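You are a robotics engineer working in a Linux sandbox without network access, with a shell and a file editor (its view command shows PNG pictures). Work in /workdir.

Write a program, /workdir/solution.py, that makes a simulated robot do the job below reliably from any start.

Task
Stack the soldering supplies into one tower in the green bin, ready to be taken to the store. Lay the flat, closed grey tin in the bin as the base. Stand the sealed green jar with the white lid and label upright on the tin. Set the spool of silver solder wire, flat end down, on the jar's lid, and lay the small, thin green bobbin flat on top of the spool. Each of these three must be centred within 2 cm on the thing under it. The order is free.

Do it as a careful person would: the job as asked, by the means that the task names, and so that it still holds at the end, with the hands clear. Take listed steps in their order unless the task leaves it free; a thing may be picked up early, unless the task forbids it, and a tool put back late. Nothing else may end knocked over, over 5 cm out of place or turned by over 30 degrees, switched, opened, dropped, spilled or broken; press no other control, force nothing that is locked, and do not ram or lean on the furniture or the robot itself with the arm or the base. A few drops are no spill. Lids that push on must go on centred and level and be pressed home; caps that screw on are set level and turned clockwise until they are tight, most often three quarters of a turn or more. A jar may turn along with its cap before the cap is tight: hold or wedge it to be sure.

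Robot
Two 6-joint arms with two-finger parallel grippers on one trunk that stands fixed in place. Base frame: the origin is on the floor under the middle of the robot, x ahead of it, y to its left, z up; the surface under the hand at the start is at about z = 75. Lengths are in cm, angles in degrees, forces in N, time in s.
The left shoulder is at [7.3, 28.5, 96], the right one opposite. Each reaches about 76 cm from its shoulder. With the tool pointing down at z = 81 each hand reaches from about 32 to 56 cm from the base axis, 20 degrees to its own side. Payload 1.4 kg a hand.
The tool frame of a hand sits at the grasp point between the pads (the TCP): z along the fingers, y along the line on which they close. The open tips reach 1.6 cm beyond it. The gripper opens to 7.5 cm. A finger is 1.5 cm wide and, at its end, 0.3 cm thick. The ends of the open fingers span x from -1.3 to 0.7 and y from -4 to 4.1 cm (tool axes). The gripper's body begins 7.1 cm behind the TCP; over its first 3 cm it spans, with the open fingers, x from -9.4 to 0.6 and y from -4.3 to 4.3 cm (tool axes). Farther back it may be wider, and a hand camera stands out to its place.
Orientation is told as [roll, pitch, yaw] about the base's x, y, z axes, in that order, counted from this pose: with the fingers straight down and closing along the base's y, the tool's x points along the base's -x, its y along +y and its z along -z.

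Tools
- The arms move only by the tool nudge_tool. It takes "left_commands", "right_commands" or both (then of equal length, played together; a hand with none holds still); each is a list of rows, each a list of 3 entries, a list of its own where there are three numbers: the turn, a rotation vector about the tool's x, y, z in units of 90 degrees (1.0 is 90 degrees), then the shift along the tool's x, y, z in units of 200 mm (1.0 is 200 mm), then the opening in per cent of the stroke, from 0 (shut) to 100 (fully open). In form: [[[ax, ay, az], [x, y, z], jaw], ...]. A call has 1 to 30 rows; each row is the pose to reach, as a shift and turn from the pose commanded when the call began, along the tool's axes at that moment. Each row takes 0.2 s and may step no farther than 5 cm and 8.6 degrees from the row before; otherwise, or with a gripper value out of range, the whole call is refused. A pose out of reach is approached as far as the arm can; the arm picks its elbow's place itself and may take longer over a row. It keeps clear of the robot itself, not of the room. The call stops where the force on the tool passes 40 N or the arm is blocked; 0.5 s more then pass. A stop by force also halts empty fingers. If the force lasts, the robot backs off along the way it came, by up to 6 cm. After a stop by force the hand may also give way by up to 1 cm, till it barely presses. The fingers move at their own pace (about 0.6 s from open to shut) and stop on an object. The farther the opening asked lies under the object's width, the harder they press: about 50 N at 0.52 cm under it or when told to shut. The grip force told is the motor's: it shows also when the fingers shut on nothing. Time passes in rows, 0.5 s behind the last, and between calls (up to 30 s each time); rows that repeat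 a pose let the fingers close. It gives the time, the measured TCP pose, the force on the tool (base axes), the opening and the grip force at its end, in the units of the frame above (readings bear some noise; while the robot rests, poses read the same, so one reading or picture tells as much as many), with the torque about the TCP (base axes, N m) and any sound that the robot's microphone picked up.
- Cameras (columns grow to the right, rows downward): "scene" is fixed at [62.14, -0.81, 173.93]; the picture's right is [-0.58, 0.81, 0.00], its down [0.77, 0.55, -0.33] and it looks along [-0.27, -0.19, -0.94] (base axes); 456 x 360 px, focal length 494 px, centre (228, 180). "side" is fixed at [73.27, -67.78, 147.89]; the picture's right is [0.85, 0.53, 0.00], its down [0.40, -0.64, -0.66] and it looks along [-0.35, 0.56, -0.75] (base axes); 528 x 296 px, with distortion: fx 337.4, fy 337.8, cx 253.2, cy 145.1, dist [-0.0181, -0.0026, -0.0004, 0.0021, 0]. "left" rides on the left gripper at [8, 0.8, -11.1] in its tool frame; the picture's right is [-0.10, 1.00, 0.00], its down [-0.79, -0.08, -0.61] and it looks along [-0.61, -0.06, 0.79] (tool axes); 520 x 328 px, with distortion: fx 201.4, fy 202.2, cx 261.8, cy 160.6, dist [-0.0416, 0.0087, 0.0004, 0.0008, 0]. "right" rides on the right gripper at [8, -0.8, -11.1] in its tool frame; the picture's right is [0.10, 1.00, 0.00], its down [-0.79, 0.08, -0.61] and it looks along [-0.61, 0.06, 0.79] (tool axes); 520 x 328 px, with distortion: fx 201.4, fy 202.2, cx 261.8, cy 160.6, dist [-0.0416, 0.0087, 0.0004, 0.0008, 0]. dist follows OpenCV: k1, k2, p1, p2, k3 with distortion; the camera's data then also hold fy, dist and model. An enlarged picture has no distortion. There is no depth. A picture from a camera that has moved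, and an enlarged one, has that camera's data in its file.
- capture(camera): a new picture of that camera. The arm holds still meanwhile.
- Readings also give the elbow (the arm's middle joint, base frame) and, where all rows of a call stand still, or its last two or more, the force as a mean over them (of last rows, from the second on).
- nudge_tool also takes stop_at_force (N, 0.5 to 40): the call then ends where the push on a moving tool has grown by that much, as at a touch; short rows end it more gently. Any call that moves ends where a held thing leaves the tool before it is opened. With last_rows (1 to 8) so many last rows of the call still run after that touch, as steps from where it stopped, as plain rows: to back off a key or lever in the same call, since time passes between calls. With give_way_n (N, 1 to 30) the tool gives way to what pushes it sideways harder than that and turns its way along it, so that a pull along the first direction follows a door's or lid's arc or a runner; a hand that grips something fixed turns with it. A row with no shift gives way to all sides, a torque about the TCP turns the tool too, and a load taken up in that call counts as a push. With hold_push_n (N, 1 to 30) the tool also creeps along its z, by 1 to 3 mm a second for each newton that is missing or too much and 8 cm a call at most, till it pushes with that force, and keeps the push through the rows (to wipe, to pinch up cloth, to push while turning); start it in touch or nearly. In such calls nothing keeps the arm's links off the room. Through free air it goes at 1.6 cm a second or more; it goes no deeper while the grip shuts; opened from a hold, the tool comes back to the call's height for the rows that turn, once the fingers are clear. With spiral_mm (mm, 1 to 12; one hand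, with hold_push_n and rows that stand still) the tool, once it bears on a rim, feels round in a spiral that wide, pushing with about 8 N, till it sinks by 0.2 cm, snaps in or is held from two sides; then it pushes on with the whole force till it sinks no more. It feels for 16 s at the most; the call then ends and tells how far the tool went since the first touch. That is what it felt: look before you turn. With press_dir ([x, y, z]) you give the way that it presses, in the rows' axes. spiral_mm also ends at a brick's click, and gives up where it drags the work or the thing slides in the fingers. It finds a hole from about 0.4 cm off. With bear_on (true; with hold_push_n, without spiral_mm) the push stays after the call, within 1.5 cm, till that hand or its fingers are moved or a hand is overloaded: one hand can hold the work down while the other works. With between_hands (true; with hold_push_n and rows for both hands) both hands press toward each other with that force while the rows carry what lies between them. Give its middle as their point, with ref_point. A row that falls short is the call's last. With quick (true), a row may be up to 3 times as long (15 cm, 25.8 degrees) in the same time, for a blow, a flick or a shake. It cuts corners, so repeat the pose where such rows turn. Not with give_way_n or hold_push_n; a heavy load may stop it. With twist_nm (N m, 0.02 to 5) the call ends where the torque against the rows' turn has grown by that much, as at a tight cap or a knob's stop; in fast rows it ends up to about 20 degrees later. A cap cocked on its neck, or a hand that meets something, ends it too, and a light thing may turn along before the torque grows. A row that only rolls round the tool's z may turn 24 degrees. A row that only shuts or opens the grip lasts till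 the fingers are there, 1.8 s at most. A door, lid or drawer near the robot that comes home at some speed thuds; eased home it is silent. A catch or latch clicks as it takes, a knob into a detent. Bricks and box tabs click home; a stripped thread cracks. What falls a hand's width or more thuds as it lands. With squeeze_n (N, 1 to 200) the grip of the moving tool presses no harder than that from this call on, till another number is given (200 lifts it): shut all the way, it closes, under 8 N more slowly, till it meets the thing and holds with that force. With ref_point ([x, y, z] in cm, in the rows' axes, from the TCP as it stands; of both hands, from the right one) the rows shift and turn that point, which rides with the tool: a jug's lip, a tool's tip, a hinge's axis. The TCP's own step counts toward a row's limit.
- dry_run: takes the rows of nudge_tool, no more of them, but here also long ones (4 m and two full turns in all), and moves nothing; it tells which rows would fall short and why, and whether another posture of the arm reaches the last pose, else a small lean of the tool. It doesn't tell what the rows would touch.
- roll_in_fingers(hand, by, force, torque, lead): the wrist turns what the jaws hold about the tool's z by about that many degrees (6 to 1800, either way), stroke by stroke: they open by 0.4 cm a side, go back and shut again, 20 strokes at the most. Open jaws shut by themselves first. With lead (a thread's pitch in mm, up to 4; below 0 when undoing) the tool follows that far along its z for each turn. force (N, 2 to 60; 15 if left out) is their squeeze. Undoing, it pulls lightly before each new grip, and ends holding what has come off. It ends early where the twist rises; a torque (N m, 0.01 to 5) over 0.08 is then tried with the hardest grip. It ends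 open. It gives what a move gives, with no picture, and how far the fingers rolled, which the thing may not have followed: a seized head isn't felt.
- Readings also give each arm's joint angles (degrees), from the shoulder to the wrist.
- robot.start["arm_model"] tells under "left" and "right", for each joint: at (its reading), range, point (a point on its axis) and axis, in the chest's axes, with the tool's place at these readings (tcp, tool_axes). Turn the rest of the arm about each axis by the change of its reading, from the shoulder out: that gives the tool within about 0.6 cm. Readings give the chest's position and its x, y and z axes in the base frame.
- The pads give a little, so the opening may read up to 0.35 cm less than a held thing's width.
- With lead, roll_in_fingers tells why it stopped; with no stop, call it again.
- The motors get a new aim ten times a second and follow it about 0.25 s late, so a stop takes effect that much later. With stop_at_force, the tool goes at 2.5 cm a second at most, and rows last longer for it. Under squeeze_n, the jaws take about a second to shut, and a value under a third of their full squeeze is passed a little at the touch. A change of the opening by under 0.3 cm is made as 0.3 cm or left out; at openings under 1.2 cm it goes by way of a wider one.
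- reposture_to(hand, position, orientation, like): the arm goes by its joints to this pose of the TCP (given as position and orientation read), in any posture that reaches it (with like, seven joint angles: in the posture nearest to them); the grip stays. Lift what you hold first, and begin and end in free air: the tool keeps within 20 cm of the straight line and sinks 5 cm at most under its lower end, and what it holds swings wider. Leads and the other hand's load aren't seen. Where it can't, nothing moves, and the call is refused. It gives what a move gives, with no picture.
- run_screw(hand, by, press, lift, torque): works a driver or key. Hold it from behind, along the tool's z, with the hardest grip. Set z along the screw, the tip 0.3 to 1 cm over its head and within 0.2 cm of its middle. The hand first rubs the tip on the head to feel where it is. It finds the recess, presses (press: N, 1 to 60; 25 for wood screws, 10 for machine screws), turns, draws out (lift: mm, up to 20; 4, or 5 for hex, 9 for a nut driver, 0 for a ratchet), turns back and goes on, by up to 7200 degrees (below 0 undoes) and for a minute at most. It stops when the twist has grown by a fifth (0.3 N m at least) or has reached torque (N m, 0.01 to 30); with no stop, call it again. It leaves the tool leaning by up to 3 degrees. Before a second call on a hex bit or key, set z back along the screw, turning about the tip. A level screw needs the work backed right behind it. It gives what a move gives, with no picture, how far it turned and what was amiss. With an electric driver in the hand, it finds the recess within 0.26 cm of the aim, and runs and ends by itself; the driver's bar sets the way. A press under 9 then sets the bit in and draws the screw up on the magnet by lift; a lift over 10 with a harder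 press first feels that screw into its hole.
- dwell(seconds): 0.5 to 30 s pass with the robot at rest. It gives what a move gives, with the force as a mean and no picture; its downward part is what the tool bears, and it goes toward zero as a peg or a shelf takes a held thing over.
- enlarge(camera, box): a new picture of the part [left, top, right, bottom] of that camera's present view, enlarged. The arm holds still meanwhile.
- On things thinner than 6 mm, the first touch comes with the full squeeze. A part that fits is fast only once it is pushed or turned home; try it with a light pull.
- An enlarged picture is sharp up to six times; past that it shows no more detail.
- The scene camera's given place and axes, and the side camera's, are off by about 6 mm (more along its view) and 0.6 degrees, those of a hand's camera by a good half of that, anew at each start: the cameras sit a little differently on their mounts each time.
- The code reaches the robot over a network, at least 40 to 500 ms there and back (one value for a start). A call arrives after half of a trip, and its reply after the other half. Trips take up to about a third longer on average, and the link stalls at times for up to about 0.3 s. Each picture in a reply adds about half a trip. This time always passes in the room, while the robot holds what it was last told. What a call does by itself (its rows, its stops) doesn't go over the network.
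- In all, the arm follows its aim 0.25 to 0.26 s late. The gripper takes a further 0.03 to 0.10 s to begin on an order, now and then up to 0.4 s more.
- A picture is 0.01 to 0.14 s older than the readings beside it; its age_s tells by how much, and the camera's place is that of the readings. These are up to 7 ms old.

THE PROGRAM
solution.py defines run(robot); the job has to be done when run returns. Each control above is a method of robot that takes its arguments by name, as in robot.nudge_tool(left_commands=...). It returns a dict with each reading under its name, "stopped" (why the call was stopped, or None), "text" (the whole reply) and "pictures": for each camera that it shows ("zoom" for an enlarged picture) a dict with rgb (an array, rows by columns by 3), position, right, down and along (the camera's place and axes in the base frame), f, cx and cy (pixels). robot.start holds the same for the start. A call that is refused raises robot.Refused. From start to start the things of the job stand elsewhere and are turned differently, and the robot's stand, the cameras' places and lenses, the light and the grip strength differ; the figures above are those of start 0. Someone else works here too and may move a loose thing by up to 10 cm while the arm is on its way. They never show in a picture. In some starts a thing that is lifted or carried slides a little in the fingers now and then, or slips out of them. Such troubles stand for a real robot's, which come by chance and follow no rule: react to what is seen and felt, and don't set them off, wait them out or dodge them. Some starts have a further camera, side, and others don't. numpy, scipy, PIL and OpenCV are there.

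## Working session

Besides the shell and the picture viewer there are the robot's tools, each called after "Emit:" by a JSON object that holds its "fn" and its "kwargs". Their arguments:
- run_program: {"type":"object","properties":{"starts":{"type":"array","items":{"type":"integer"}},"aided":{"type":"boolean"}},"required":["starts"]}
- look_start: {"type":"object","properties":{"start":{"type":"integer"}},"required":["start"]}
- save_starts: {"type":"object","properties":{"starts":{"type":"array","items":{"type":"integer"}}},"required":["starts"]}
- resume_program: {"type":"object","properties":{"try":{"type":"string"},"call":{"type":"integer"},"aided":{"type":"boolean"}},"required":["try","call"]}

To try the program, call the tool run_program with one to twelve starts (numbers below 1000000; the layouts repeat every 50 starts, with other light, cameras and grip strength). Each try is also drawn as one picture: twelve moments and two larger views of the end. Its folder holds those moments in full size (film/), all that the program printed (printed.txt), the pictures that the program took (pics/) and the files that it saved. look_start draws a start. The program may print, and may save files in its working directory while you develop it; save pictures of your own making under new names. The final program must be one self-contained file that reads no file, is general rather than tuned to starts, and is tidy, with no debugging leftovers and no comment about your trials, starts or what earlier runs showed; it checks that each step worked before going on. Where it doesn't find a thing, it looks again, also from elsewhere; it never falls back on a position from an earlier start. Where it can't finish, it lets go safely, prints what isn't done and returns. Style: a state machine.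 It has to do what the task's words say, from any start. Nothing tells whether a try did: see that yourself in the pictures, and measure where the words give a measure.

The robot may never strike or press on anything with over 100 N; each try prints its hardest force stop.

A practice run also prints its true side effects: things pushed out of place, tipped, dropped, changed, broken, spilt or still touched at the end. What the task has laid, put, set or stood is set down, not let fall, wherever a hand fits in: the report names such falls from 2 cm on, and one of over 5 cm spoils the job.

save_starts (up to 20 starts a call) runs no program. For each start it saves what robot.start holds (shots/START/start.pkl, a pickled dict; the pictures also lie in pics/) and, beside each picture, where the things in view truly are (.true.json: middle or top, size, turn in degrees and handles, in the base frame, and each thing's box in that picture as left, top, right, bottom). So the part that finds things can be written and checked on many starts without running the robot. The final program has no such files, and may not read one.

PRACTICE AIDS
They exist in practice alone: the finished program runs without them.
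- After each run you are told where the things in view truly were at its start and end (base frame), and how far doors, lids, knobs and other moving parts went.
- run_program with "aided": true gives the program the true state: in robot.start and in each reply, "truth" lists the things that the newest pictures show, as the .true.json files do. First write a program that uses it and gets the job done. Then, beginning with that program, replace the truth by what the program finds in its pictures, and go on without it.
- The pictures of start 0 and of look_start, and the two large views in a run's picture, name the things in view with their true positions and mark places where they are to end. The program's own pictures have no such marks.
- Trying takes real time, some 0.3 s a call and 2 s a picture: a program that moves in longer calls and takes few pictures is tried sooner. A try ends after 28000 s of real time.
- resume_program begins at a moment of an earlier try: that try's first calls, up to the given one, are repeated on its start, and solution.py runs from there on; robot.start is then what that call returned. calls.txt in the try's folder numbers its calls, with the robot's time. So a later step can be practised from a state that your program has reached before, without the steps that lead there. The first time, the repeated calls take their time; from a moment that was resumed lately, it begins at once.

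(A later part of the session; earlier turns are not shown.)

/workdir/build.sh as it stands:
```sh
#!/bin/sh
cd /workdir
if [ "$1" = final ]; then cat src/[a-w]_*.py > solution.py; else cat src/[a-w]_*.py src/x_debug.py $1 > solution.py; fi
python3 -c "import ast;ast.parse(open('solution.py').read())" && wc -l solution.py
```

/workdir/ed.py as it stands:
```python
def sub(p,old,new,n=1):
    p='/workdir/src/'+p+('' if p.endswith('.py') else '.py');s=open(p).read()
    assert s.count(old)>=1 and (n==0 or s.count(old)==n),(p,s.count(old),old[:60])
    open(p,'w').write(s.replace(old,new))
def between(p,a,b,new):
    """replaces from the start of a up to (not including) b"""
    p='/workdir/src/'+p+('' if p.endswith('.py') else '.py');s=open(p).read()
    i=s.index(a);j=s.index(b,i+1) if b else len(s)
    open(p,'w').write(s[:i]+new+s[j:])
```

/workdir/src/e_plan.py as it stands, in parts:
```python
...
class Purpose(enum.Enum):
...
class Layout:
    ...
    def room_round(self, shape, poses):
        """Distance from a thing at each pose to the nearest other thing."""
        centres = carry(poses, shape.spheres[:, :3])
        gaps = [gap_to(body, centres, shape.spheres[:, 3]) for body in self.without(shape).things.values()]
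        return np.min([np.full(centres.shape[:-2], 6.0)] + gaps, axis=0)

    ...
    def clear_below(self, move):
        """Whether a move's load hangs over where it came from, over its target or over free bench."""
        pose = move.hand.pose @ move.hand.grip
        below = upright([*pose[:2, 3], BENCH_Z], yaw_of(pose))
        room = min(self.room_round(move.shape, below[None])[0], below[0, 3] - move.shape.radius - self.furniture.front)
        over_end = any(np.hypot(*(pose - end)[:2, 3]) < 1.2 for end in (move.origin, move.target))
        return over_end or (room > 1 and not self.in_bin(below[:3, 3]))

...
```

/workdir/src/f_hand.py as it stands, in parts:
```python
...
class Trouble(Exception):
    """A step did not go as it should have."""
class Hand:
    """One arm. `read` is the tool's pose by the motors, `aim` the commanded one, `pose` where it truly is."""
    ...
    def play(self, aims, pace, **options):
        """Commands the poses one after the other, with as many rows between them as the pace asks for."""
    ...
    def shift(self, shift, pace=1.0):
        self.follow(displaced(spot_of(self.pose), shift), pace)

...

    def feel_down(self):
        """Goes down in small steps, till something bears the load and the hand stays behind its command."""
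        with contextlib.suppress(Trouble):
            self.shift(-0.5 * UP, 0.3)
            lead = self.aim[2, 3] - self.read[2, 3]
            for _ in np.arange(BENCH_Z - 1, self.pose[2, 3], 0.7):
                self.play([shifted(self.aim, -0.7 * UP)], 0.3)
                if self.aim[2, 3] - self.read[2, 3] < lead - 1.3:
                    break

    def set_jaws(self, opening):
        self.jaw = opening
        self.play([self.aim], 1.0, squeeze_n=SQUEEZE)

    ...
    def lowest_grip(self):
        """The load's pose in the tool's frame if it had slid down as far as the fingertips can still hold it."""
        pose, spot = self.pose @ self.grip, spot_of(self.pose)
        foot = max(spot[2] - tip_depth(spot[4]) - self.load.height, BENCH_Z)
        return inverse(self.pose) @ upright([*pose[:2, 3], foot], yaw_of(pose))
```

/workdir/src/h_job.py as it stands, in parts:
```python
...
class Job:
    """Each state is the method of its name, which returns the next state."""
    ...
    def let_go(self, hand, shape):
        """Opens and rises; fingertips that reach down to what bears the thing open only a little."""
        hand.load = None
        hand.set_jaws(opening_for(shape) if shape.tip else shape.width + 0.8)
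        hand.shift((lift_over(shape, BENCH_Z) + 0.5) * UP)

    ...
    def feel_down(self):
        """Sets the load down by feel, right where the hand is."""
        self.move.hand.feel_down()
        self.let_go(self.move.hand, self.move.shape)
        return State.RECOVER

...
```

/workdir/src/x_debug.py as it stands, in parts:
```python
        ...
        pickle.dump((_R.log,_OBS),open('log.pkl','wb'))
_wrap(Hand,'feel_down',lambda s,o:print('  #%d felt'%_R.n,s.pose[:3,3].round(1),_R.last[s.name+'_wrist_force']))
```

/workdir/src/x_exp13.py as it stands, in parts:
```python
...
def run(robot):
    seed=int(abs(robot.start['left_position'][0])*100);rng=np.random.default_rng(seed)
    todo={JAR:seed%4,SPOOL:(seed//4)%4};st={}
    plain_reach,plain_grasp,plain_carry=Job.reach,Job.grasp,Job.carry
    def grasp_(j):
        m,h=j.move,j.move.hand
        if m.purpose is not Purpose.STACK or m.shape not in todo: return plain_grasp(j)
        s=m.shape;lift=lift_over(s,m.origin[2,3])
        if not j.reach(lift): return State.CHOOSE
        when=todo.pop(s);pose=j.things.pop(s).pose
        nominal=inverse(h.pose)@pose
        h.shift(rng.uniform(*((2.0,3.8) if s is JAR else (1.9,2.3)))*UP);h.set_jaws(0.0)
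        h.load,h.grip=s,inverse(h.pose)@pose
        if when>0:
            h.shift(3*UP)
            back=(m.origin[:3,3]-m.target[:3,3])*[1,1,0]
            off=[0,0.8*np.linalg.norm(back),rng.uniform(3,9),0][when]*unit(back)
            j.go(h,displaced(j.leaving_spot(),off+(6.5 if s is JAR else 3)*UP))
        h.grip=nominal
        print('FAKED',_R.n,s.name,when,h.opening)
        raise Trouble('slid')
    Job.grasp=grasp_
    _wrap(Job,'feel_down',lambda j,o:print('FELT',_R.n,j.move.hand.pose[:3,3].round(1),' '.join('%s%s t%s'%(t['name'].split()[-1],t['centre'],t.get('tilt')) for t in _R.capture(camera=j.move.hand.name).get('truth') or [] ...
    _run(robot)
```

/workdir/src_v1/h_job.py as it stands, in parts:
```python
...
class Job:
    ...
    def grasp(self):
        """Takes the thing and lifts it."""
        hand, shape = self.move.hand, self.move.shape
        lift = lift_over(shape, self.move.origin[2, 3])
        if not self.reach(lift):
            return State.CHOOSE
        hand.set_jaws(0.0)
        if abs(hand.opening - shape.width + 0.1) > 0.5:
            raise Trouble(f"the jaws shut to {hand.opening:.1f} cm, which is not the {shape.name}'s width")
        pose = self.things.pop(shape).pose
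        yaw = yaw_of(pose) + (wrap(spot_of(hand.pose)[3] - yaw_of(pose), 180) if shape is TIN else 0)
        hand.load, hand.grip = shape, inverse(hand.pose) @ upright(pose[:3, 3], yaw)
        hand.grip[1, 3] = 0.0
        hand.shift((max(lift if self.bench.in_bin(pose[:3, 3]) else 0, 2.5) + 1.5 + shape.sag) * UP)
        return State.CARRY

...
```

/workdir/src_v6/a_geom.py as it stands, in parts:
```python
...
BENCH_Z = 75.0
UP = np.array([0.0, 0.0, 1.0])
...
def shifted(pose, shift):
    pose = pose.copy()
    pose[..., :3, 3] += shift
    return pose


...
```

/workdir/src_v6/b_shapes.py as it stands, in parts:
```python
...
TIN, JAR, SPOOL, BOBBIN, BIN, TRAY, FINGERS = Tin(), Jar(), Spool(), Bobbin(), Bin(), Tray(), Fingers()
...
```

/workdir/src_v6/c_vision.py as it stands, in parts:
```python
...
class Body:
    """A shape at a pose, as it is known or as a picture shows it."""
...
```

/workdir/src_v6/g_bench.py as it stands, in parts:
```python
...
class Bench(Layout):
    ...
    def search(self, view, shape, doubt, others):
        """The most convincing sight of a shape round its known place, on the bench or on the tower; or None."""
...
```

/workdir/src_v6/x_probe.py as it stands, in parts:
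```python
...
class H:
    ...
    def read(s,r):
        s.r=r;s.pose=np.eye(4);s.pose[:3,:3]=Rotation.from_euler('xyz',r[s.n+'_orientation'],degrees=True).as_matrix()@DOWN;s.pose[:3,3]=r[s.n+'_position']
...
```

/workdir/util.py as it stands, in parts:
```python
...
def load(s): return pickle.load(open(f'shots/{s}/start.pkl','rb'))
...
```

Emit:
{"fn": "run_program", "kwargs": {"starts": [638,600,611,627,649,603], "aided": true}}

```text
start 638: the program ran to its end; ended at 311 s after 175 calls; force stops 0; side effects: none; picture: runs/044_start638/film.png
truly, at the start (base frame, cm): desiccant tin middle [55.0, 3.9, 75.7], turned -125.0 degrees; green pass bin 901 top [55.0, 22.8, 75.4], turned -86.0 degrees; cold paste jar middle [37.0, 20.8, 78.0], turned -30.0 degrees; solder spool middle [28.8, 39.4, 77.0], turned -67.0 degrees; solder wick bobbin middle [45.1, 7.7, 75.4], turned -161.0 degrees; lid middle [37.0, 20.8, 80.6], turned -30.0 degrees; green pass bin middle [55.0, 22.8, 78.0], turned -86.0 degrees; small transformer middle [50.3, 54.4, 77.7], turned -88.0 degrees; pin headers box middle [50.0, -70.0, 78.0], turned -60.0 degrees
truly, at the end (base frame, cm): desiccant tin middle [53.5, 22.8, 76.1], turned 125.0 degrees; green pass bin 901 top [55.0, 22.8, 75.4], turned -86.0 degrees; cold paste jar middle [53.3, 22.9, 79.8], turned -30.0 degrees; solder spool middle [53.2, 22.8, 85.1], turned -142.0 degrees; solder wick bobbin middle [53.1, 22.9, 87.6], turned -95.0 degrees; small transformer middle [50.3, 54.4, 77.7], turned -88.0 degrees; small transformer middle [49.8, 61.3, 77.7], turned -79.0 degrees; black antistatic tray middle [50.0, 57.8, 76.2], turned -83.0 degrees; pin headers box middle [50.0, -70.0, 78.0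], turned -60.0 degrees; lid middle [53.3, 22.9, 82.4], turned -30.0 degrees; green pass bin middle [55.0, 22.8, 78.0], turned -86.0 degrees
FAKED 69 jar 1 5.16
GRASP: slid
FELT 87 [41.  20.8 87.7] jar[40.3, 21.1, 78.0] t0
FAKED 132 spool 1 5.83
GRASP: slid
The tower stands in the bin.

start 600: the program ran to its end; ended at 210 s after 150 calls; force stops 0; side effects: none; picture: runs/044_start600/film.png
truly, at the start (base frame, cm): desiccant tin middle [54.1, -37.1, 75.7], turned -114.0 degrees; green pass bin 901 top [55.0, -13.5, 75.4], turned -86.0 degrees; cold paste jar middle [37.0, -15.5, 78.0], turned -30.0 degrees; solder spool middle [33.8, 8.4, 77.0], turned -107.0 degrees; solder wick bobbin middle [49.1, -27.4, 75.4], turned -14.0 degrees; lid middle [37.0, -15.5, 80.6], turned -30.0 degrees; small transformer middle [50.3, 18.1, 77.7], turned -88.0 degrees; black antistatic tray middle [50.0, 21.5, 76.2], turned -83.0 degrees; small transformer middle [49.8, 25.0, 77.7], turned -79.0 degrees; green pass bin middle [55.0, -13.5, 78.0], turned -86.0 degrees; pin headers box middle [50.0, -75.0, 78.0], turned -60.0 degrees
truly, at the end (base frame, cm): desiccant tin middle [53.6, -13.4, 76.1], turned -126.0 degrees; green pass bin 901 top [55.0, -13.5, 75.4], turned -86.0 degrees; cold paste jar middle [53.5, -13.5, 79.8], turned -36.0 degrees; solder spool middle [53.2, -13.8, 85.1], turned -142.0 degrees; solder wick bobbin middle [53.0, -13.8, 87.6], turned -73.0 degrees; small transformer middle [49.8, 25.0, 77.7], turned -79.0 degrees; pin headers box middle [50.0, -75.0, 78.0], turned -60.0 degrees; black antistatic tray middle [50.0, 21.5, 76.2], turned -83.0 degrees; small transformer middle [50.3, 18.1, 77.7], turned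 -88.0 degrees
FAKED 50 jar 2 5.12
GRASP: slid
FELT 62 [ 35.5 -11.3  87.8] jar[35.0, -12.0, 78.0] t0
FAKED 107 spool 1 5.77
GRASP: slid
The tower stands in the bin.

start 611: the program ran to its end; ended at 210 s after 142 calls; force stops 0; side effects: none; picture: runs/044_start611/film.png
truly, at the start (base frame, cm): desiccant tin middle [45.3, -3.0, 75.7], turned 31.0 degrees; green pass bin 901 top [50.0, 22.2, 75.4], turned -86.0 degrees; cold paste jar middle [32.0, 20.2, 78.0], turned -30.0 degrees; solder spool middle [33.1, 35.2, 77.0], turned -90.0 degrees; solder wick bobbin middle [23.7, -3.9, 75.4], turned -162.0 degrees; lid middle [32.0, 20.2, 80.6], turned -30.0 degrees; small transformer middle [45.3, 53.8, 77.7], turned -88.0 degrees; green pass bin middle [50.0, 22.2, 78.0], turned -86.0 degrees; black antistatic tray middle [45.0, 57.2, 76.2], turned -83.0 degrees; small transformer middle [44.8, 60.7, 77.7], turned -79.0 degrees; pin headers box middle [45.0, -70.0, 78.0], turned -60.0 degrees
truly, at the end (base frame, cm): desiccant tin middle [48.3, 22.1, 76.1], turned -55.0 degrees; green pass bin 901 top [50.0, 22.2, 75.4], turned -86.0 degrees; cold paste jar middle [48.1, 22.3, 79.8], turned -3.0 degrees; solder spool middle [48.0, 22.3, 85.1], turned -128.0 degrees; solder wick bobbin middle [48.2, 22.4, 87.6], turned -17.0 degrees; small transformer middle [45.3, 53.8, 77.7], turned -88.0 degrees; small transformer middle [44.8, 60.7, 77.7], turned -79.0 degrees; black antistatic tray middle [45.0, 57.2, 76.2], turned -83.0 degrees; pin headers box middle [45.0, -70.0, 78.0], turned -60.0 degrees; lid middle [48.1, 22.3, 82.4], turned -3.0 degrees; green pass bin middle [50.0, 22.2, 78.0], turned -86.0 degrees
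FAKED 46 jar 0 5.13
GRASP: slid
FELT 54 [33.9 19.8 85.3] jar[32.0, 20.2, 78.0] t0
FAKED 99 spool 1 5.81
GRASP: slid
The tower stands in the bin.

start 627: the program ran to its end; ended at 212 s after 145 calls; force stops 0; side effects: none; picture: runs/044_start627/film.png
truly, at the start (base frame, cm): desiccant tin middle [48.8, -12.9, 75.7], turned -140.0 degrees; green pass bin 901 top [55.0, 9.8, 75.4], turned -86.0 degrees; cold paste jar middle [37.0, 7.8, 78.0], turned -30.0 degrees; solder spool middle [27.9, 17.3, 77.0], turned -114.0 degrees; solder wick bobbin middle [32.5, -18.1, 75.4], turned -21.0 degrees; lid middle [37.0, 7.8, 80.6], turned -30.0 degrees; green pass bin middle [55.0, 9.8, 78.0], turned -86.0 degrees; small transformer middle [50.3, 41.4, 77.7], turned -88.0 degrees; black antistatic tray middle [50.0, 44.8, 76.2], turned -83.0 degrees; small transformer middle [49.8, 48.3, 77.7], turned -79.0 degrees; pin headers box middle [50.0, -70.0, 78.0], turned -60.0 degrees
truly, at the end (base frame, cm): desiccant tin middle [53.4, 10.0, 76.1], turned -115.0 degrees; green pass bin 901 top [55.0, 9.8, 75.4], turned -86.0 degrees; cold paste jar middle [53.4, 10.3, 79.8], turned -18.0 degrees; solder spool middle [53.0, 10.3, 85.1], turned -78.0 degrees; solder wick bobbin middle [52.8, 10.6, 87.6], turned 17.0 degrees; small transformer middle [49.8, 48.3, 77.7], turned -79.0 degrees; small transformer middle [50.3, 41.4, 77.7], turned -88.0 degrees; black antistatic tray middle [50.0, 44.8, 76.2], turned -83.0 degrees; pin headers box middle [50.0, -70.0, 78.0], turned -60.0 degrees
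FAKED 46 jar 2 5.12
GRASP: slid
FELT 57 [35.7  8.1 87.9] jar[34.5, 8.5, 78.0] t0
FAKED 102 spool 2 5.77
GRASP: slid
The tower stands in the bin.

start 649: the program ran to its end; ended at 202 s after 142 calls; force stops 0; side effects: none; picture: runs/044_start649/film.png
truly, at the start (base frame, cm): desiccant tin middle [50.6, -14.2, 75.7], turned 180.0 degrees; green pass bin 901 top [55.0, 14.9, 75.4], turned -86.0 degrees; cold paste jar middle [37.0, 12.9, 78.0], turned -30.0 degrees; solder spool middle [38.7, 26.0, 77.0], turned 139.0 degrees; solder wick bobbin middle [42.4, -5.6, 75.4], turned -38.0 degrees; lid middle [37.0, 12.9, 80.6], turned -30.0 degrees; green pass bin middle [55.0, 14.9, 78.0], turned -86.0 degrees; small transformer middle [50.3, 46.5, 77.7], turned -88.0 degrees; pin headers box middle [50.0, -65.0, 78.0], turned -60.0 degrees; black antistatic tray middle [50.0, 49.9, 76.2], turned -83.0 degrees; small transformer middle [49.8, 53.4, 77.7], turned -79.0 degrees
truly, at the end (base frame, cm): desiccant tin middle [53.5, 14.9, 76.1], turned 124.0 degrees; green pass bin 901 top [55.0, 14.9, 75.4], turned -86.0 degrees; cold paste jar middle [53.4, 15.0, 79.8], turned -18.0 degrees; solder spool middle [53.1, 15.1, 85.1], turned 128.0 degrees; solder wick bobbin middle [52.9, 15.3, 87.6], turned -11.0 degrees; small transformer middle [49.8, 53.4, 77.7], turned -79.0 degrees; small transformer middle [50.3, 46.5, 77.7], turned -88.0 degrees; black antistatic tray middle [50.0, 49.9, 76.2], turned -83.0 degrees; pin headers box middle [50.0, -65.0, 78.0], turned -60.0 degrees
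FAKED 69 jar 2 5.13
GRASP: slid
FAKED 99 spool 3 5.79
GRASP: slid
The tower stands in the bin.

start 603: the program ran to its end; ended at 351 s after 224 calls; force stops 0; side effects: none; picture: runs/044_start603/film.png
truly, at the start (base frame, cm): desiccant tin middle [61.1, -21.4, 75.7], turned -136.0 degrees; green pass bin 901 top [69.4, 5.0, 75.4], turned -86.0 degrees; cold paste jar middle [51.4, 3.0, 78.0], turned -30.0 degrees; solder spool middle [47.4, 15.0, 77.0], turned -133.0 degrees; solder wick bobbin middle [47.9, -7.0, 75.4], turned -153.0 degrees; lid middle [51.4, 3.0, 80.6], turned -30.0 degrees
truly, at the end (base frame, cm): desiccant tin middle [67.4, 3.7, 76.1], turned -179.0 degrees; green pass bin 901 top [67.3, 3.4, 75.4], turned -89.0 degrees; cold paste jar middle [67.2, 3.5, 79.8], turned -36.0 degrees; solder spool middle [66.9, 3.5, 85.1], turned -102.0 degrees; solder wick bobbin middle [66.6, 3.8, 87.6], turned -168.0 degrees; pin headers box middle [50.0, -70.0, 78.0], turned -60.0 degrees; small transformer middle [64.2, 43.5, 77.7], turned -79.0 degrees; black antistatic tray middle [64.4, 40.0, 76.2], turned -83.0 degrees; small transformer middle [64.7, 36.6, 77.7], turned -88.0 degrees
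FAKED 107 jar 2 5.16
GRASP: slid
FELT 119 [36.3  5.3 88.4] jar[35.8, 4.4, 78.0] t0
FAKED 165 spool 1 5.81
GRASP: slid
The tower stands in the bin.
```

```bash
cd /workdir && for s in 649 638 600; do echo == $s; sed -E 's/ +/ /g' runs/044_start$s/debug.txt | grep -A9 FAKED | sed -E 's/look.*HELD/look HELD/' | cut -c1-150; done; grep -h felt runs/044_*/debug.txt
```

```text
== 649
FAKED 69 jar 2 5.13
GRASP: slid
 #72 l to(1) [ 44.8 12.8 91. -17.9 19.6 -0.1] err [ 0.2 -0. -0.4] 0.1 lead [ 1.2 -0.5 3. ] [-2.1 -4.8 -0.1]
 #73 look HELD m0.93 tilt1 e-0.1,-1.1,+0.1 tt1
 #74 l to(1) [ 51.9 14.2 88.8 -17.8 18.8 0. ] err [ 0.1 -0.1 0. ] 0.4 lead [ 1.2 -0.3 1.8] [-1.1 -3.3 -0.1]
 #75 look HELD m0.98 tilt1 e-0.3,-1.3,-0.1 tt1
 #76 l to(1) [ 52.8 13.9 88.8 -17.8 18.8 0. ] err [ 0.1 -0.1 0.1] 0.3 lead [ 1.1 -0.4 1.8] [-0.9 -3.3 -0.1]
 #77 l to(1) [ 52.8 13.9 87.3 -17.8 18.8 0. ] err [ 0.2 -0. 0.6] 0.3 lead [ 1. -0.3 1.3] [-0.9 -3. -0.1]
 #78 look HELD m0.96 tilt0 e-0.3,-1.3,-0.0 tt1
 #79 l to(1) [ 52.8 13.8 86.9 -17.8 18.9 0. ] err [-0.1 0.1 -0.2] 0.1 lead [ 1. -0.4 1.4] [-1. -3. -0.]
--
FAKED 99 spool 3 5.79
GRASP: slid
 #102 l to(1) [ 53. 13.8 93.1 -17.8 19.8 -0.3] err [ 0.1 -0. 0. ] 0.1 lead [ 0.4 -0.3 0.7] [-0.5 -1.5 -0.4]
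 #103 look HELD m0.96 tilt1 e-0.2,-1.6,+0.0 tt0
 #104 l to(1) [ 51.8 14.2 93.7 -17.8 18.9 0. ] err [-0.2 0.1 -0.4] 0.8 lead [ 0.3 -0.3 1.7] [-0.7 -2.6 0.4]
 #105 look HELD m0.97 tilt1 e-0.3,-1.2,+0.0 tt2
 #106 l to(1) [ 52.8 13.9 90.9 -17.8 18.9 0. ] err [-0. -0. -0.3] 0.4 lead [ 0.5 -0.2 0.5] [-0.4 -1.6 0.1]
 #107 l to(1) [ 52.8 13.9 89.4 -17.8 18.9 0. ] err [ 0. 0. -0.4] 0.2 lead [ 0.5 -0.3 1. ] [-0.5 -1.7 -0.1]
 #108 look HELD m0.99 tilt0 e-0.4,-1.1,-0.0 tt1
 #109 l to(1) [ 52.7 14. 88.9 -17.8 19.1 0. ] err [-0.1 0. -0.4] 1.0 lead [ 0.5 -0.3 1.4] [-0.9 -2.6 -0.2]
== 638
FAKED 69 jar 1 5.16
GRASP: slid
 #72 l to(1) [39.7 21. 89.3 -9.1 20.6 0. ] err [ 0.2 -0.1 -0.1] 0.4 lead [ 1. -0.1 0.9] [-0.6 -2.8 0.3]
 #85 felt [39.7 21. 81.5] [-1.8, -0.7, 7.9]
 #86 jaws 7.5 -> 7.46 F0.0 z81.63
 #87 l to(1) [41. 20.7 87.7 -8.9 24.5 -0.2] err [-0. 0.1 0. ] 0.1 lead [ 0.3 -0.1 0.7] [-0.1 -0.8 0.3]
FELT 87 [41. 20.8 87.7] jar[40.3, 21.1, 78.0] t0
 #90 jaws 7.5 -> 7.46 F0.0 z87.73
 #91 l to(1) [41. 20.8 89.7 -8.9 24.6 -0.2] err [-0. 0. -0.] 0.1 lead [ 0.2 -0.1 0.7] [-0.2 -1. 0.3]
 #92 jaws 7.5 -> 7.46 F0.0 z89.72
--
FAKED 132 spool 1 5.83
GRASP: slid
 #135 l to(1) [32.9 35.4 93. -9.4 20.2 -0.3] err [-0. 0. -0.] 0.4 lead [0.8 0. 1.2] [ 0.4 -2.4 -0. ]
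 #136 look HELD m0.96 tilt0 e-0.6,-0.9,+0.0 tt0
 #137 l to(1) [51.5 22.6 93.9 -9.3 19.3 0. ] err [0.1 0.2 0. ] 0.3 lead [ 0.5 -0.3 0.7] [-0.3 -1.4 0.2]
 #138 look HELD m0.97 tilt0 e-0.8,-0.6,+0.1 tt1
 #139 l to(1) [52.4 22.4 91.1 -9.3 19.5 0. ] err [-0. 0. -0.] 0.3 lead [ 0.5 -0.4 0.3] [-0.4 -1.2 0.2]
 #140 l to(1) [52.4 22.4 89.6 -9.3 19.5 0. ] err [ 0. -0. -0.1] 0.2 lead [ 0.5 -0.4 0.3] [-0.3 -1.3 0.1]
 #141 look HELD m0.96 tilt1 e-0.8,-0.6,+0.0 tt1
 #142 l to(1) [52.4 22.4 89.1 -9.3 19.5 0. ] err [-0.1 0. -0.3] 0.5 lead [ 0.6 -0.4 0.7] [-0.3 -1.7 -0. ]
== 600
FAKED 50 jar 2 5.12
GRASP: slid
 #53 r to(3) [ 34.3 -12.3 85. 32.6 20.6 0. ] err [0.1 0.2 0.1] 0.3 lead [0.9 0.5 0.6] [ 1.3 -2.6 -0.1]
 #54 r to(1) [ 34.4 -12.1 84.6 32.6 20.7 0.3] err [-0.1 0.1 -0.1] 0.2 lead [1.1 0.6 0.8] [ 1.5 -2.7 -0.1]
 #60 felt [ 34.4 -12. 81.7] [-1.5, -1.5, 10.0]
 #61 jaws 7.5 -> 7.50 F0.2 z81.53
 #62 r to(1) [ 35.5 -11.3 87.6 32.6 23.9 0.2] err [ 0. -0.1 0.2] 0.2 lead [0.3 0.1 0.5] [ 0.2 -0.7 -0.1]
FELT 62 [ 35.5 -11.3 87.8] jar[35.0, -12.0, 78.0] t0
 #65 jaws 7.5 -> 7.50 F0.0 z87.83
 #66 r to(1) [ 35.5 -11.3 89.8 32.7 24.1 0.2] err [0. 0. 0.2] 0.1 lead [0.2 0.1 0.5] [ 0.3 -0.9 -0.2]
--
FAKED 107 spool 1 5.77
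GRASP: slid
 #110 r to(1) [37. 4.1 93.3 19.9 19.9 0.1] err [ 0.1 0. -0.1] 0.1 lead [0.6 0.3 2. ] [ 2.1 -2.3 -0.7]
 #111 look HELD m0.94 tilt0 e-0.2,+0.1,-0.0 tt0
 #112 r to(1) [ 51.9 -13.8 94. 19.8 19.8 0. ] err [ 0. -0.1 0.2] 0.2 lead [0.5 0.2 0.5] [ 0.6 -1.4 0.1]
 #113 look HELD m0.99 tilt1 e-0.6,-0.1,-0.6 tt0
 #114 r to(1) [ 52.8 -13.5 91.2 19.8 19.7 0. ] err [-0.1 0.2 -0. ] 0.4 lead [0.6 0. 0.3] [-0.1 -1.6 0.1]
 #115 r to(1) [ 52.8 -13.5 89.7 19.8 19.7 0. ] err [-0. 0.1 -0. ] 0.3 lead [ 0.6 -0.1 0.3] [ 0.1 -1.6 -0.1]
 #116 look HELD m0.96 tilt1 e-0.3,+0.4,-0.1 tt2
 #117 r to(1) [ 52.7 -13.5 89.2 19.8 19.7 0. ] err [ 0.1 -0.2 -0.4] 0.5 lead [0.5 0.1 0.7] [ 0.4 -2. 0. ]
  #60 felt [ 34.4 -12.   81.7] [-1.5, -1.5, 10.0]
  #117 felt [35.6  4.5 81.7] [-0.7, -0.7, 3.2]
  #52 felt [32.6 20.4 80.6] [-9.5, 3.7, 30.3]
  #55 felt [34.7  8.9 82.2] [-0.9, -0.1, 8.1]
  #85 felt [39.7 21.  81.5] [-1.8, -0.7, 7.9]
```

```bash
cd /workdir && sed -E 's/ +/ /g' runs/044_start611/debug.txt | grep -B3 -A5 "FAKED 46" | cut -c1-150; python3 - <<'E'
import pickle
log,obs=pickle.load(open('runs/044_start611/log.pkl','rb'))
for i in range(45,55):
    k,kw,o=log[i]
    print(i,k,o.get('t'),o.get('left_position'),o.get('left_width'),o.get('left_wrist_force'),o.get('stopped'))
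E
```

```text
 #44 l to(1) [ 32.6 20.3 78.4 -37.8 20. 0. ] err [-0.1 0. -0.1] 0.2 lead [-0.2 -0. -0.2] [-0. 0.3 -0.1]
 #45 l to(1) [ 32.6 20.4 81. -37.9 19.8 -0.1] err [ 0. -0. -0.] 0.2 lead [ 0.3 -0.2 0.6] [-0.3 -0.6 -0.1]
 #46 jaws 0.0 -> 5.13 F36.0 z81.02
FAKED 46 jar 0 5.13
GRASP: slid
 #49 l to(1) [ 32.6 20.4 80.5 -37.8 19.9 0.1] err [0. 0. 0.5] 0.1 lead [ 1.2 -0.6 0.1] [-1.4 -2.7 -0.3]
 #52 felt [32.6 20.4 80.6] [-9.5, 3.7, 30.3]
 #53 jaws 7.5 -> 7.49 F0.1 z79.12
 #54 l to(1) [ 33.9 19.9 85.2 -37.8 22.9 0.9] err [ 0. -0.1 0.1] 0.1 lead [ 0.2 -0.2 0.5] [-0.5 -0.7 -0.2]
45 nudge_tool 73.8 [31.79, 19.04, 81.85] 7.49 [0.6, 0.0, -4.1] None
46 nudge_tool 75.5 [31.78, 19.07, 81.94] 5.13 [-1.8, 0.9, -0.4] None
47 dwell 77.6 [31.78, 19.08, 81.94] 5.13 [-1.3, 0.7, -0.3] None
48 capture None None None None None
49 nudge_tool 79.5 [31.83, 19.11, 81.9] 5.13 [-2.5, 2.0, 7.3] None
50 nudge_tool 80.6 [31.82, 19.09, 81.79] 5.13 [-5.4, 2.0, 14.8] None
51 nudge_tool 81.6 [31.83, 19.09, 81.71] 5.13 [-8.9, 4.2, 23.1] None
52 nudge_tool 82.6 [31.81, 19.15, 81.49] 5.13 [-9.5, 3.7, 30.3] None
53 nudge_tool 83.6 [33.09, 18.64, 80.15] 7.49 [0.3, -0.4, 2.3] None
54 nudge_tool 86.1 [32.98, 18.62, 86.42] 7.49 [-0.7, 1.1, -3.0] None
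```

```bash
cd /workdir && python3 - <<'E'
import pickle,numpy as np
for s,a,b in((638,72,85),(600,54,60),(603,109,117),(627,49,55)):
    log,obs=pickle.load(open('runs/044_start%d/log.pkl'%s,'rb'))
    h='left' if 'left_commands' in log[b][1] else 'right'
    z=np.array([log[i][2][h+'_position'][2] for i in range(a,b+1) if log[i][0]=='nudge_tool'])
    print(s,np.diff(z).round(2),[log[i][2][h+'_wrist_force'][2] for i in range(a,b+1) if log[i][0]=='nudge_tool'])
import re,glob
# loaded descents: error after the first 'lower' stage in set_down
E=[]
for f in glob.glob('runs/03[5-8]_*/debug.txt')+glob.glob('runs/042_*/debug.txt'):
    L=open(f).read().split('\n')
    for i,l in enumerate(L):
        if 'HELD' in l and ' to(' in L[i-1] and ' to(' in L[i-2] and 'HELD' in L[i-3] and '70038' not in f:
            e=[float(re.search(r'err \[([^\]]*)\]',x).group(1).split()[2]) for x in L[i-2:i]]
            E.append(e)
E=np.array(E);print(len(E),np.percentile(E,[0,5,50,95,99,100],axis=0).round(2).T)
E
```

```text
638 [-0.69 -0.77 -0.63 -0.79 -0.66 -0.65 -0.68 -0.73 -0.65 -0.77 -0.61 -0.08
 -0.04] [-4.1, -3.0, -3.3, -3.4, -3.1, -3.2, -4.2, -1.7, -3.3, -3.0, -2.7, -3.9, 2.3, 7.9]
600 [-0.6  -0.7  -0.85 -0.51 -0.1  -0.05] [-2.0, -2.7, -3.2, -1.4, -2.2, 4.4, 10.0]
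603 [-0.48 -0.75 -0.62 -0.78 -0.34  0.   -0.12] [-2.0, -2.8, -3.7, -1.8, -2.2, -1.7, 2.2, 3.2]
627 [-0.66 -0.74 -0.63 -0.55 -0.03 -0.02] [-2.8, -3.1, -1.8, -3.0, -2.0, 4.3, 8.1]
278 [[-0.6  -0.31  0.    0.3   0.4   0.5 ]
 [-1.1  -0.21  0.2   0.6   0.7   0.8 ]]
```

```bash
cd /workdir && cat > t_e.py <<'E'
from ed import *
between('f_hand','    def feel_down(self):','    def set_jaws','''    def feel_down(self, free=0.0):
        """Goes down through what is surely free air, then in small steps till the hand stays behind its command."""
        with contextlib.suppress(Trouble):
            self.shift(-max(free - 1.2, 0.3) * UP, 0.6)
            lead = self.aim[2, 3] - self.read[2, 3]
            for _ in np.arange(BENCH_Z - 1, self.pose[2, 3], 0.5):
                self.play([shifted(self.aim, -0.5 * UP)], 0.3)
                if self.aim[2, 3] - self.read[2, 3] < lead - 0.8:
                    break

''')
sub('h_job','''        self.move.hand.feel_down()
        self.let_go(self.move.hand, self.move.shape)
''','''        hand, shape = self.move.hand, self.move.shape
        pose = hand.pose @ hand.grip
        hand.feel_down(min(self.bench.room_round(shape, pose[None])[0], pose[2, 3] - BENCH_Z))
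        self.let_go(hand, shape)
''')
sub('x_debug',"'feel_down',lambda s,o:","'feel_down',lambda s,o,*a:")
E
python3 t_e.py && python3 - <<'E'
s=open('/workdir/src/x_exp13.py').read()
s=s.replace("todo={JAR:seed%4,SPOOL:(seed//4)%4};st={}","todo={JAR:[0,3,3,1][seed%4],SPOOL:(seed//4)%4};st={};more=[TIN,BOBBIN]")
s=s.replace("        h.grip=nominal\n","        h.grip=nominal;st['blind']=1\n")
s=s.replace("    Job.grasp=grasp_\n","""    Job.grasp=grasp_
    plain_ex=Hand.examine_load
    def ex_(h,view):
        if not st.get('blind'): return plain_ex(h,view)
        st['blind']-=1;h.grip=h.lowest_grip();return Body(h.load,h.grip)
    Hand.examine_load=ex_
    def carry_(j):
        if j.move.purpose is Purpose.STACK and j.move.shape in more:
            more.remove(j.move.shape);print('BLIND',_R.n,j.move.shape.name)
            if rng.random()<.6: st['blind']=2
            else: plain_carry(j);j.mishaps_of_move=1;raise Trouble('twice')
        return plain_carry(j)
    Job.carry=carry_
""")
open('/workdir/src/x_exp13.py','w').write(s)
E
./build.sh src/x_exp13.py
```

```text
2463 solution.py
```

Emit:
{"fn": "run_program", "kwargs": {"starts": [688,650,661,677,669,696], "aided": true}}

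```text
start 688: the program ran to its end; ended at 286 s after 195 calls; force stops 0; side effects: none; picture: runs/045_start688/film.png
truly, at the start (base frame, cm): desiccant tin middle [55.0, 3.9, 75.7], turned -125.0 degrees; green pass bin 901 top [55.0, 22.8, 75.4], turned -86.0 degrees; cold paste jar middle [37.0, 20.8, 78.0], turned -30.0 degrees; solder spool middle [28.8, 39.4, 77.0], turned -67.0 degrees; solder wick bobbin middle [45.1, 7.7, 75.4], turned -161.0 degrees; lid middle [37.0, 20.8, 80.6], turned -30.0 degrees; green pass bin middle [55.0, 22.8, 78.0], turned -86.0 degrees; small transformer middle [50.3, 54.4, 77.7], turned -88.0 degrees; black antistatic tray middle [50.0, 57.8, 76.2], turned -83.0 degrees; small transformer middle [49.8, 61.3, 77.7], turned -79.0 degrees; pin headers box middle [50.0, -70.0, 78.0], turned -60.0 degrees
truly, at the end (base frame, cm): desiccant tin middle [52.7, 23.0, 76.1], turned 134.0 degrees; green pass bin 901 top [55.2, 22.8, 75.4], turned -86.0 degrees; cold paste jar middle [53.1, 22.7, 79.8], turned -8.0 degrees; solder spool middle [52.8, 22.5, 85.1], turned -143.0 degrees; solder wick bobbin middle [51.5, 22.0, 87.6], turned -112.0 degrees; small transformer middle [50.3, 54.4, 77.7], turned -88.0 degrees; small transformer middle [49.8, 61.3, 77.7], turned -79.0 degrees; black antistatic tray middle [50.0, 57.8, 76.2], turned -83.0 degrees; pin headers box middle [50.0, -70.0, 78.0], turned -60.0 degrees; lid middle [53.1, 22.6, 82.4], turned -8.0 degrees; green pass bin middle [55.2, 22.8, 78.0], turned -86.0 degrees
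BLIND 43 tin
CARRY: the tin has slid in the fingers
FELT 66 [51.5 22.2 79.7] tin[52.6, 23.0, 76.1] t0
FAKED 87 jar 3 5.15
GRASP: slid
FELT 103 [53.3 21.8 89.1] jar[53.0, 22.6, 79.8] t0
FAKED 122 spool 0 5.81
GRASP: slid
FELT 129 [28.7 39.2 83.5] spool[29.0, 39.3, 77.0] t0
BLIND 171 bobbin
CARRY: the bobbin has slid in the fingers
FELT 184 [51.4 22.5 91.2] bobbin[51.5, 22.0, 87.6] t0
The tower stands in the bin.

start 650: the program ran to its end; ended at 259 s after 182 calls; force stops 0; side effects: none; picture: runs/045_start650/film.png
truly, at the start (base frame, cm): desiccant tin middle [54.1, -37.1, 75.7], turned -114.0 degrees; green pass bin 901 top [55.0, -13.5, 75.4], turned -86.0 degrees; cold paste jar middle [37.0, -15.5, 78.0], turned -30.0 degrees; solder spool middle [33.8, 8.4, 77.0], turned -107.0 degrees; solder wick bobbin middle [49.1, -27.4, 75.4], turned -14.0 degrees; lid middle [37.0, -15.5, 80.6], turned -30.0 degrees; small transformer middle [50.3, 18.1, 77.7], turned -88.0 degrees; black antistatic tray middle [50.0, 21.5, 76.2], turned -83.0 degrees; green pass bin middle [55.0, -13.5, 78.0], turned -86.0 degrees; small transformer middle [49.8, 25.0, 77.7], turned -79.0 degrees; pin headers box middle [50.0, -75.0, 78.0], turned -60.0 degrees
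truly, at the end (base frame, cm): desiccant tin middle [52.2, -14.0, 76.1], turned -127.0 degrees; green pass bin 901 top [55.0, -13.5, 75.4], turned -86.0 degrees; cold paste jar middle [52.2, -14.2, 79.8], turned -35.0 degrees; solder spool middle [52.0, -14.4, 85.1], turned -144.0 degrees; solder wick bobbin middle [50.8, -15.3, 87.6], turned 75.0 degrees; small transformer middle [49.8, 25.0, 77.7], turned -79.0 degrees; pin headers box middle [50.0, -75.0, 78.0], turned -60.0 degrees; black antistatic tray middle [50.0, 21.5, 76.2], turned -83.0 degrees; small transformer middle [50.3, 18.1, 77.7], turned -88.0 degrees
BLIND 19 tin
CARRY: the tin has slid in the fingers
FELT 41 [ 51.9 -14.4  79.9] tin[52.2, -14.0, 76.1] t0
FAKED 60 jar 0 5.12
GRASP: slid
FELT 67 [ 38.  -15.3  86.7] jar[37.0, -15.6, 78.0] t0
FAKED 110 spool 0 5.8
GRASP: slid
FELT 117 [33.6  8.6 83.4] spool[33.8, 8.4, 77.0] t0
BLIND 159 bobbin
CARRY: the bobbin has slid in the fingers
FELT 171 [ 50.7 -15.1  91.3] bobbin[50.8, -15.3, 87.6] t0
The tower stands in the bin.

start 661: the program ran to its end; ended at 273 s after 196 calls; force stops 0; side effects: none; picture: runs/045_start661/film.png
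truly, at the start (base frame, cm): desiccant tin middle [45.3, -3.0, 75.7], turned 31.0 degrees; green pass bin 901 top [50.0, 22.2, 75.4], turned -86.0 degrees; cold paste jar middle [32.0, 20.2, 78.0], turned -30.0 degrees; solder spool middle [33.1, 35.2, 77.0], turned -90.0 degrees; solder wick bobbin middle [23.7, -3.9, 75.4], turned -162.0 degrees; lid middle [32.0, 20.2, 80.6], turned -30.0 degrees; green pass bin middle [50.0, 22.2, 78.0], turned -86.0 degrees; small transformer middle [45.3, 53.8, 77.7], turned -88.0 degrees; pin headers box middle [45.0, -70.0, 78.0], turned -60.0 degrees; black antistatic tray middle [45.0, 57.2, 76.2], turned -83.0 degrees; small transformer middle [44.8, 60.7, 77.7], turned -79.0 degrees
truly, at the end (base frame, cm): desiccant tin middle [48.5, 22.0, 76.1], turned -56.0 degrees; green pass bin 901 top [50.0, 22.2, 75.4], turned -86.0 degrees; cold paste jar middle [49.0, 21.9, 79.8], turned -4.0 degrees; solder spool middle [48.9, 22.0, 85.1], turned -141.0 degrees; solder wick bobbin middle [48.3, 21.8, 87.6], turned -16.0 degrees; small transformer middle [45.3, 53.8, 77.7], turned -88.0 degrees; small transformer middle [44.8, 60.7, 77.7], turned -79.0 degrees; black antistatic tray middle [45.0, 57.2, 76.2], turned -83.0 degrees; pin headers box middle [45.0, -70.0, 78.0], turned -60.0 degrees; lid middle [49.0, 21.9, 82.4], turned -4.0 degrees; green pass bin middle [50.0, 22.2, 78.0], turned -86.0 degrees
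BLIND 22 tin
CARRY: twice
FELT 37 [48.6  4.3 79.4] tin[48.8, 3.7, 75.7] t0
FAKED 82 jar 3 5.15
GRASP: slid
FELT 98 [50.2 22.2 88.5] jar[48.9, 21.9, 79.8] t0
FAKED 119 spool 2 5.8
GRASP: slid
FELT 130 [32.6 19.9 84.2] spool[32.9, 19.4, 77.0] t0
BLIND 172 bobbin
CARRY: the bobbin has slid in the fingers
FELT 185 [48.6 22.6 91.1] bobbin[48.3, 21.8, 87.6] t0
The tower stands in the bin.

start 677: the program ran to its end; ended at 264 s after 179 calls; force stops 0; side effects: none; picture: runs/045_start677/film.png
truly, at the start (base frame, cm): desiccant tin middle [48.8, -12.9, 75.7], turned -140.0 degrees; green pass bin 901 top [55.0, 9.8, 75.4], turned -86.0 degrees; cold paste jar middle [37.0, 7.8, 78.0], turned -30.0 degrees; solder spool middle [27.9, 17.3, 77.0], turned -114.0 degrees; solder wick bobbin middle [32.5, -18.1, 75.4], turned -21.0 degrees; lid middle [37.0, 7.8, 80.6], turned -30.0 degrees; green pass bin middle [55.0, 9.8, 78.0], turned -86.0 degrees; small transformer middle [50.3, 41.4, 77.7], turned -88.0 degrees; black antistatic tray middle [50.0, 44.8, 76.2], turned -83.0 degrees; small transformer middle [49.8, 48.3, 77.7], turned -79.0 degrees; pin headers box middle [50.0, -70.0, 78.0], turned -60.0 degrees
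truly, at the end (base frame, cm): desiccant tin middle [53.7, 9.7, 76.1], turned -116.0 degrees; cold paste jar middle [53.3, 9.8, 79.8], turned -18.0 degrees; solder spool middle [53.3, 9.9, 85.1], turned -96.0 degrees; solder wick bobbin middle [52.3, 10.2, 87.6], turned 16.0 degrees; small transformer middle [49.8, 48.3, 77.7], turned -79.0 degrees; small transformer middle [50.3, 41.4, 77.7], turned -88.0 degrees; black antistatic tray middle [50.0, 44.8, 76.2], turned -83.0 degrees; pin headers box middle [50.0, -70.0, 78.0], turned -60.0 degrees
BLIND 19 tin
CARRY: twice
FELT 33 [53.8 -8.3 79.3] tin[54.1, -7.4, 75.7] t0
FAKED 79 jar 3 5.1
GRASP: slid
FELT 93 [54.1  9.5 88.6] jar[53.3, 9.8, 79.8] t0
GRASP: the left arm stopped in row 10 (left hand): the held thing left the tool; the commanded pose is now the measured one
BLIND 155 bobbin
CARRY: the bobbin has slid in the fingers
FELT 168 [52.4 10.4 90.9] bobbin[52.3, 10.2, 87.6] t0
The tower stands in the bin.

start 669: the program ran to its end; ended at 516 s after 312 calls; force stops 0; side effects: none; picture: runs/045_start669/film.png
truly, at the start (base frame, cm): desiccant tin middle [65.5, -24.1, 75.7], turned 56.0 degrees; green pass bin 901 top [64.3, 5.0, 75.4], turned -86.0 degrees; cold paste jar middle [46.3, 3.0, 78.0], turned -30.0 degrees; solder spool middle [39.7, 12.3, 77.0], turned -79.0 degrees; solder wick bobbin middle [48.8, -13.0, 75.4], turned -42.0 degrees; lid middle [46.3, 3.0, 80.6], turned -30.0 degrees; green pass bin middle [64.3, 5.0, 78.0], turned -86.0 degrees
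truly, at the end (base frame, cm): desiccant tin middle [60.8, 3.5, 76.1], turned 1.0 degrees; green pass bin 901 top [62.2, 3.5, 75.4], turned -89.0 degrees; cold paste jar middle [61.0, 3.7, 79.8], turned -66.0 degrees; solder spool middle [60.9, 3.9, 85.1], turned -66.0 degrees; solder wick bobbin middle [60.3, 3.4, 87.6], turned -59.0 degrees; pin headers box middle [40.0, -70.0, 78.0], turned -60.0 degrees; small transformer middle [59.1, 43.5, 77.7], turned -79.0 degrees; black antistatic tray middle [59.3, 40.0, 76.2], turned -83.0 degrees; small transformer middle [59.6, 36.6, 77.7], turned -88.0 degrees
RESULT RAKE bank -52.0 from [ 65.8 -23.9] planned [-7.9  0.7] got [-8.9  1.5]
RESULT RAKE bank 52.0 from [ 57.  -22.4] planned [-5.1 -5.7] got [-5.2 -6.8]
RESULT RAKE bank 0.0 from [ 52.  -29.8] planned [-1.7  1.5] got [-1.4  2. ]
BLIND 128 tin
CARRY: twice
FELT 143 [36.3 19.7 79.4] tin[36.8, 19.7, 75.7] t0
FAKED 188 jar 3 5.13
GRASP: slid
FELT 202 [49.2  2.6 88.6] jar[48.7, 1.8, 79.8] t0
FAKED 221 spool 0 5.81
GRASP: slid
FELT 228 [32.2 -0.6 83.9] spool[32.6, -1.2, 77.0] t0
BLIND 271 bobbin
CARRY: the bobbin has slid in the fingers
FELT 284 [48.   1.3 91.2] bobbin[48.1, 1.4, 87.6] t0
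The tower stands in the bin.

start 696: the program ran to its end; ended at 402 s after 233 calls; force stops 0; side effects: none; picture: runs/045_start696/film.png
truly, at the start (base frame, cm): desiccant tin middle [65.3, -34.5, 75.7], turned -38.0 degrees; green pass bin 901 top [55.0, -14.0, 75.4], turned -86.0 degrees; cold paste jar middle [37.0, -16.0, 78.0], turned -30.0 degrees; solder spool middle [30.8, 5.7, 77.0], turned -153.0 degrees; solder wick bobbin middle [27.9, -28.5, 75.4], turned 177.0 degrees; lid middle [37.0, -16.0, 80.6], turned -30.0 degrees; green pass bin middle [55.0, -14.0, 78.0], turned -86.0 degrees; small transformer middle [50.3, 17.6, 77.7], turned -88.0 degrees; black antistatic tray middle [50.0, 21.0, 76.2], turned -83.0 degrees; small transformer middle [49.8, 24.5, 77.7], turned -79.0 degrees
truly, at the end (base frame, cm): desiccant tin middle [53.4, -13.9, 76.1], turned 54.0 degrees; green pass bin 901 top [55.0, -14.0, 75.4], turned -86.0 degrees; cold paste jar middle [53.4, -13.4, 79.8], turned -36.0 degrees; solder spool middle [52.8, -13.8, 85.1], turned 171.0 degrees; solder wick bobbin middle [52.1, -14.1, 87.6], turned 146.0 degrees; pin headers box middle [50.0, -70.0, 78.0], turned -60.0 degrees; small transformer middle [49.8, 24.5, 77.7], turned -79.0 degrees; black antistatic tray middle [50.0, 21.0, 76.2], turned -83.0 degrees; small transformer middle [50.3, 17.6, 77.7], turned -88.0 degrees
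RESULT RAKE bank 52.0 from [ 66.3 -34.4] planned [-4.9 -6.3] got [-5.9 -7.8]
BLIND 55 tin
CARRY: twice
FELT 70 [ 53.9 -31.7  79.5] tin[53.7, -31.2, 75.7] t0
GRASP: the tin is not under the hand
FAKED 128 jar 3 5.13
GRASP: slid
FELT 142 [ 54.4 -13.7  90. ] jar[53.3, -13.4, 79.8] t0
FAKED 161 spool 0 5.83
GRASP: slid
FELT 168 [31.1  5.8 83.7] spool[30.8, 5.7, 77.0] t0
BLIND 210 bobbin
CARRY: the bobbin has slid in the fingers
FELT 222 [ 52.8 -14.   91.3] bobbin[52.1, -14.1, 87.6] t0
The tower stands in the bin.
```

```bash
cd /workdir && grep -h felt runs/045_*/debug.txt | awk '{print $NF}' | tr '\n' ' '; python3 - <<'E'
from ed import *
sub('e_plan',"(pose - end)[:2, 3]) < 1.2","(pose - end)[:2, 3]) < 0.7")
E
sed -E 's/ +/ /g' runs/045_start696/debug.txt | grep -B7 -A1 "not under the hand" | cut -c1-200;  sed -E 's/ +/ /g' runs/042_start70611/debug.txt | grep -B6 -A1 "not under the hand" | cut -c1-200; rm -rf src_v7; cp -r src src_v7; ./build.sh
```

```text
4.9] 9.2] 5.2] 6.2] 5.1] 3.4] 8.7] 6.1] 4.2] -0.7] 3.9] 8.7] 4.9] 0.1] 7.1] 6.1] 3.0] 18.5] 8.4] 7.7] 2.6] 6.5] 3.4] right hand, tin: set it on the tower
[choose -> APPROACH] t=148 cpu=13 cost 2.3 take [ 54. -31. 77. -2. 20. 0.] leave [ 53. -15. 77. 54. 20. 0.]
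 #80 r to(1) [ 52.9 -31.4 85. -2.2 20. 0. ] err [0.1 0.1 0. ] 0.2 lead [ 0.2 0.2 -0.3] [ 0.2 -0.1 0.6]
 #81 look [ 0. -0.1 0. ] [-0.2 -0.1 -0.1] bin m0.95 s0.6 e+0.2,-0.1 | tin m0.91 s1.0 e+0.6,-0.1
 #82 r to(1) [ 53.9 -31.3 80.1 -2.1 20. 0. ] err [-0.1 0. -0.2] 0.2 lead [-0.3 0.2 -0.7] [0.4 1. 0.7]
 #83 r to(1) [ 53.9 -31.3 78.8 -2.1 20. 0. ] err [-0.1 0. -0. ] 0.5 lead [-0.2 0.2 -0.7] [0.3 0.6 0.3]
 #84 look [-0.1 -0.1 0.1] [-0. -0.1 0.2] bin m1.00 s0.4 e+0.4,-0.0 | tin? m0.15 s1.0 e+10.6,+0.2
GRASP: the tin is not under the hand
 #86 jaws 7.5 -> 7.51 F0.0 z78.92
[choose -> APPROACH] t=130 cpu=10 cost 4.9 take [ 25. -4. 77. -155. 41. 0.] leave [ 49. 22. 89. -12. 41. 0.]
 #82 l to(1) [ 24.8 -2.9 84.9 -155.5 41. 0. ] err [-0. 0. -0.1] 0.2 lead [-0.1 -0.2 -0.1] [ 0.1 0.4 -0.3]
 #83 look [ 0.8 0.2 -0. ] [ 0.1 -0.3 0.2] bob m0.96 s1.0
 #84 l to(1) [ 25.1 -3.8 79.5 -155.5 41. 0. ] err [-0. 0.1 -0.2] 0.3 lead [-0.4 0.1 -0.4] [ 0.4 1. -0. ]
 #85 l to(1) [ 25.1 -3.8 78.2 -155.5 41. 0. ] err [-0.1 0.1 0. ] 0.5 lead [-0.4 0.1 -0.5] [-0. 0.9 -0.1]
 #86 look [0. 0. 0.] [0. 0. 0.] bob? m0.00 s1.0
GRASP: the bobbin is not under the hand
 #88 jaws 7.5 -> 7.48 F0.0 z78.19
2425 solution.py
```

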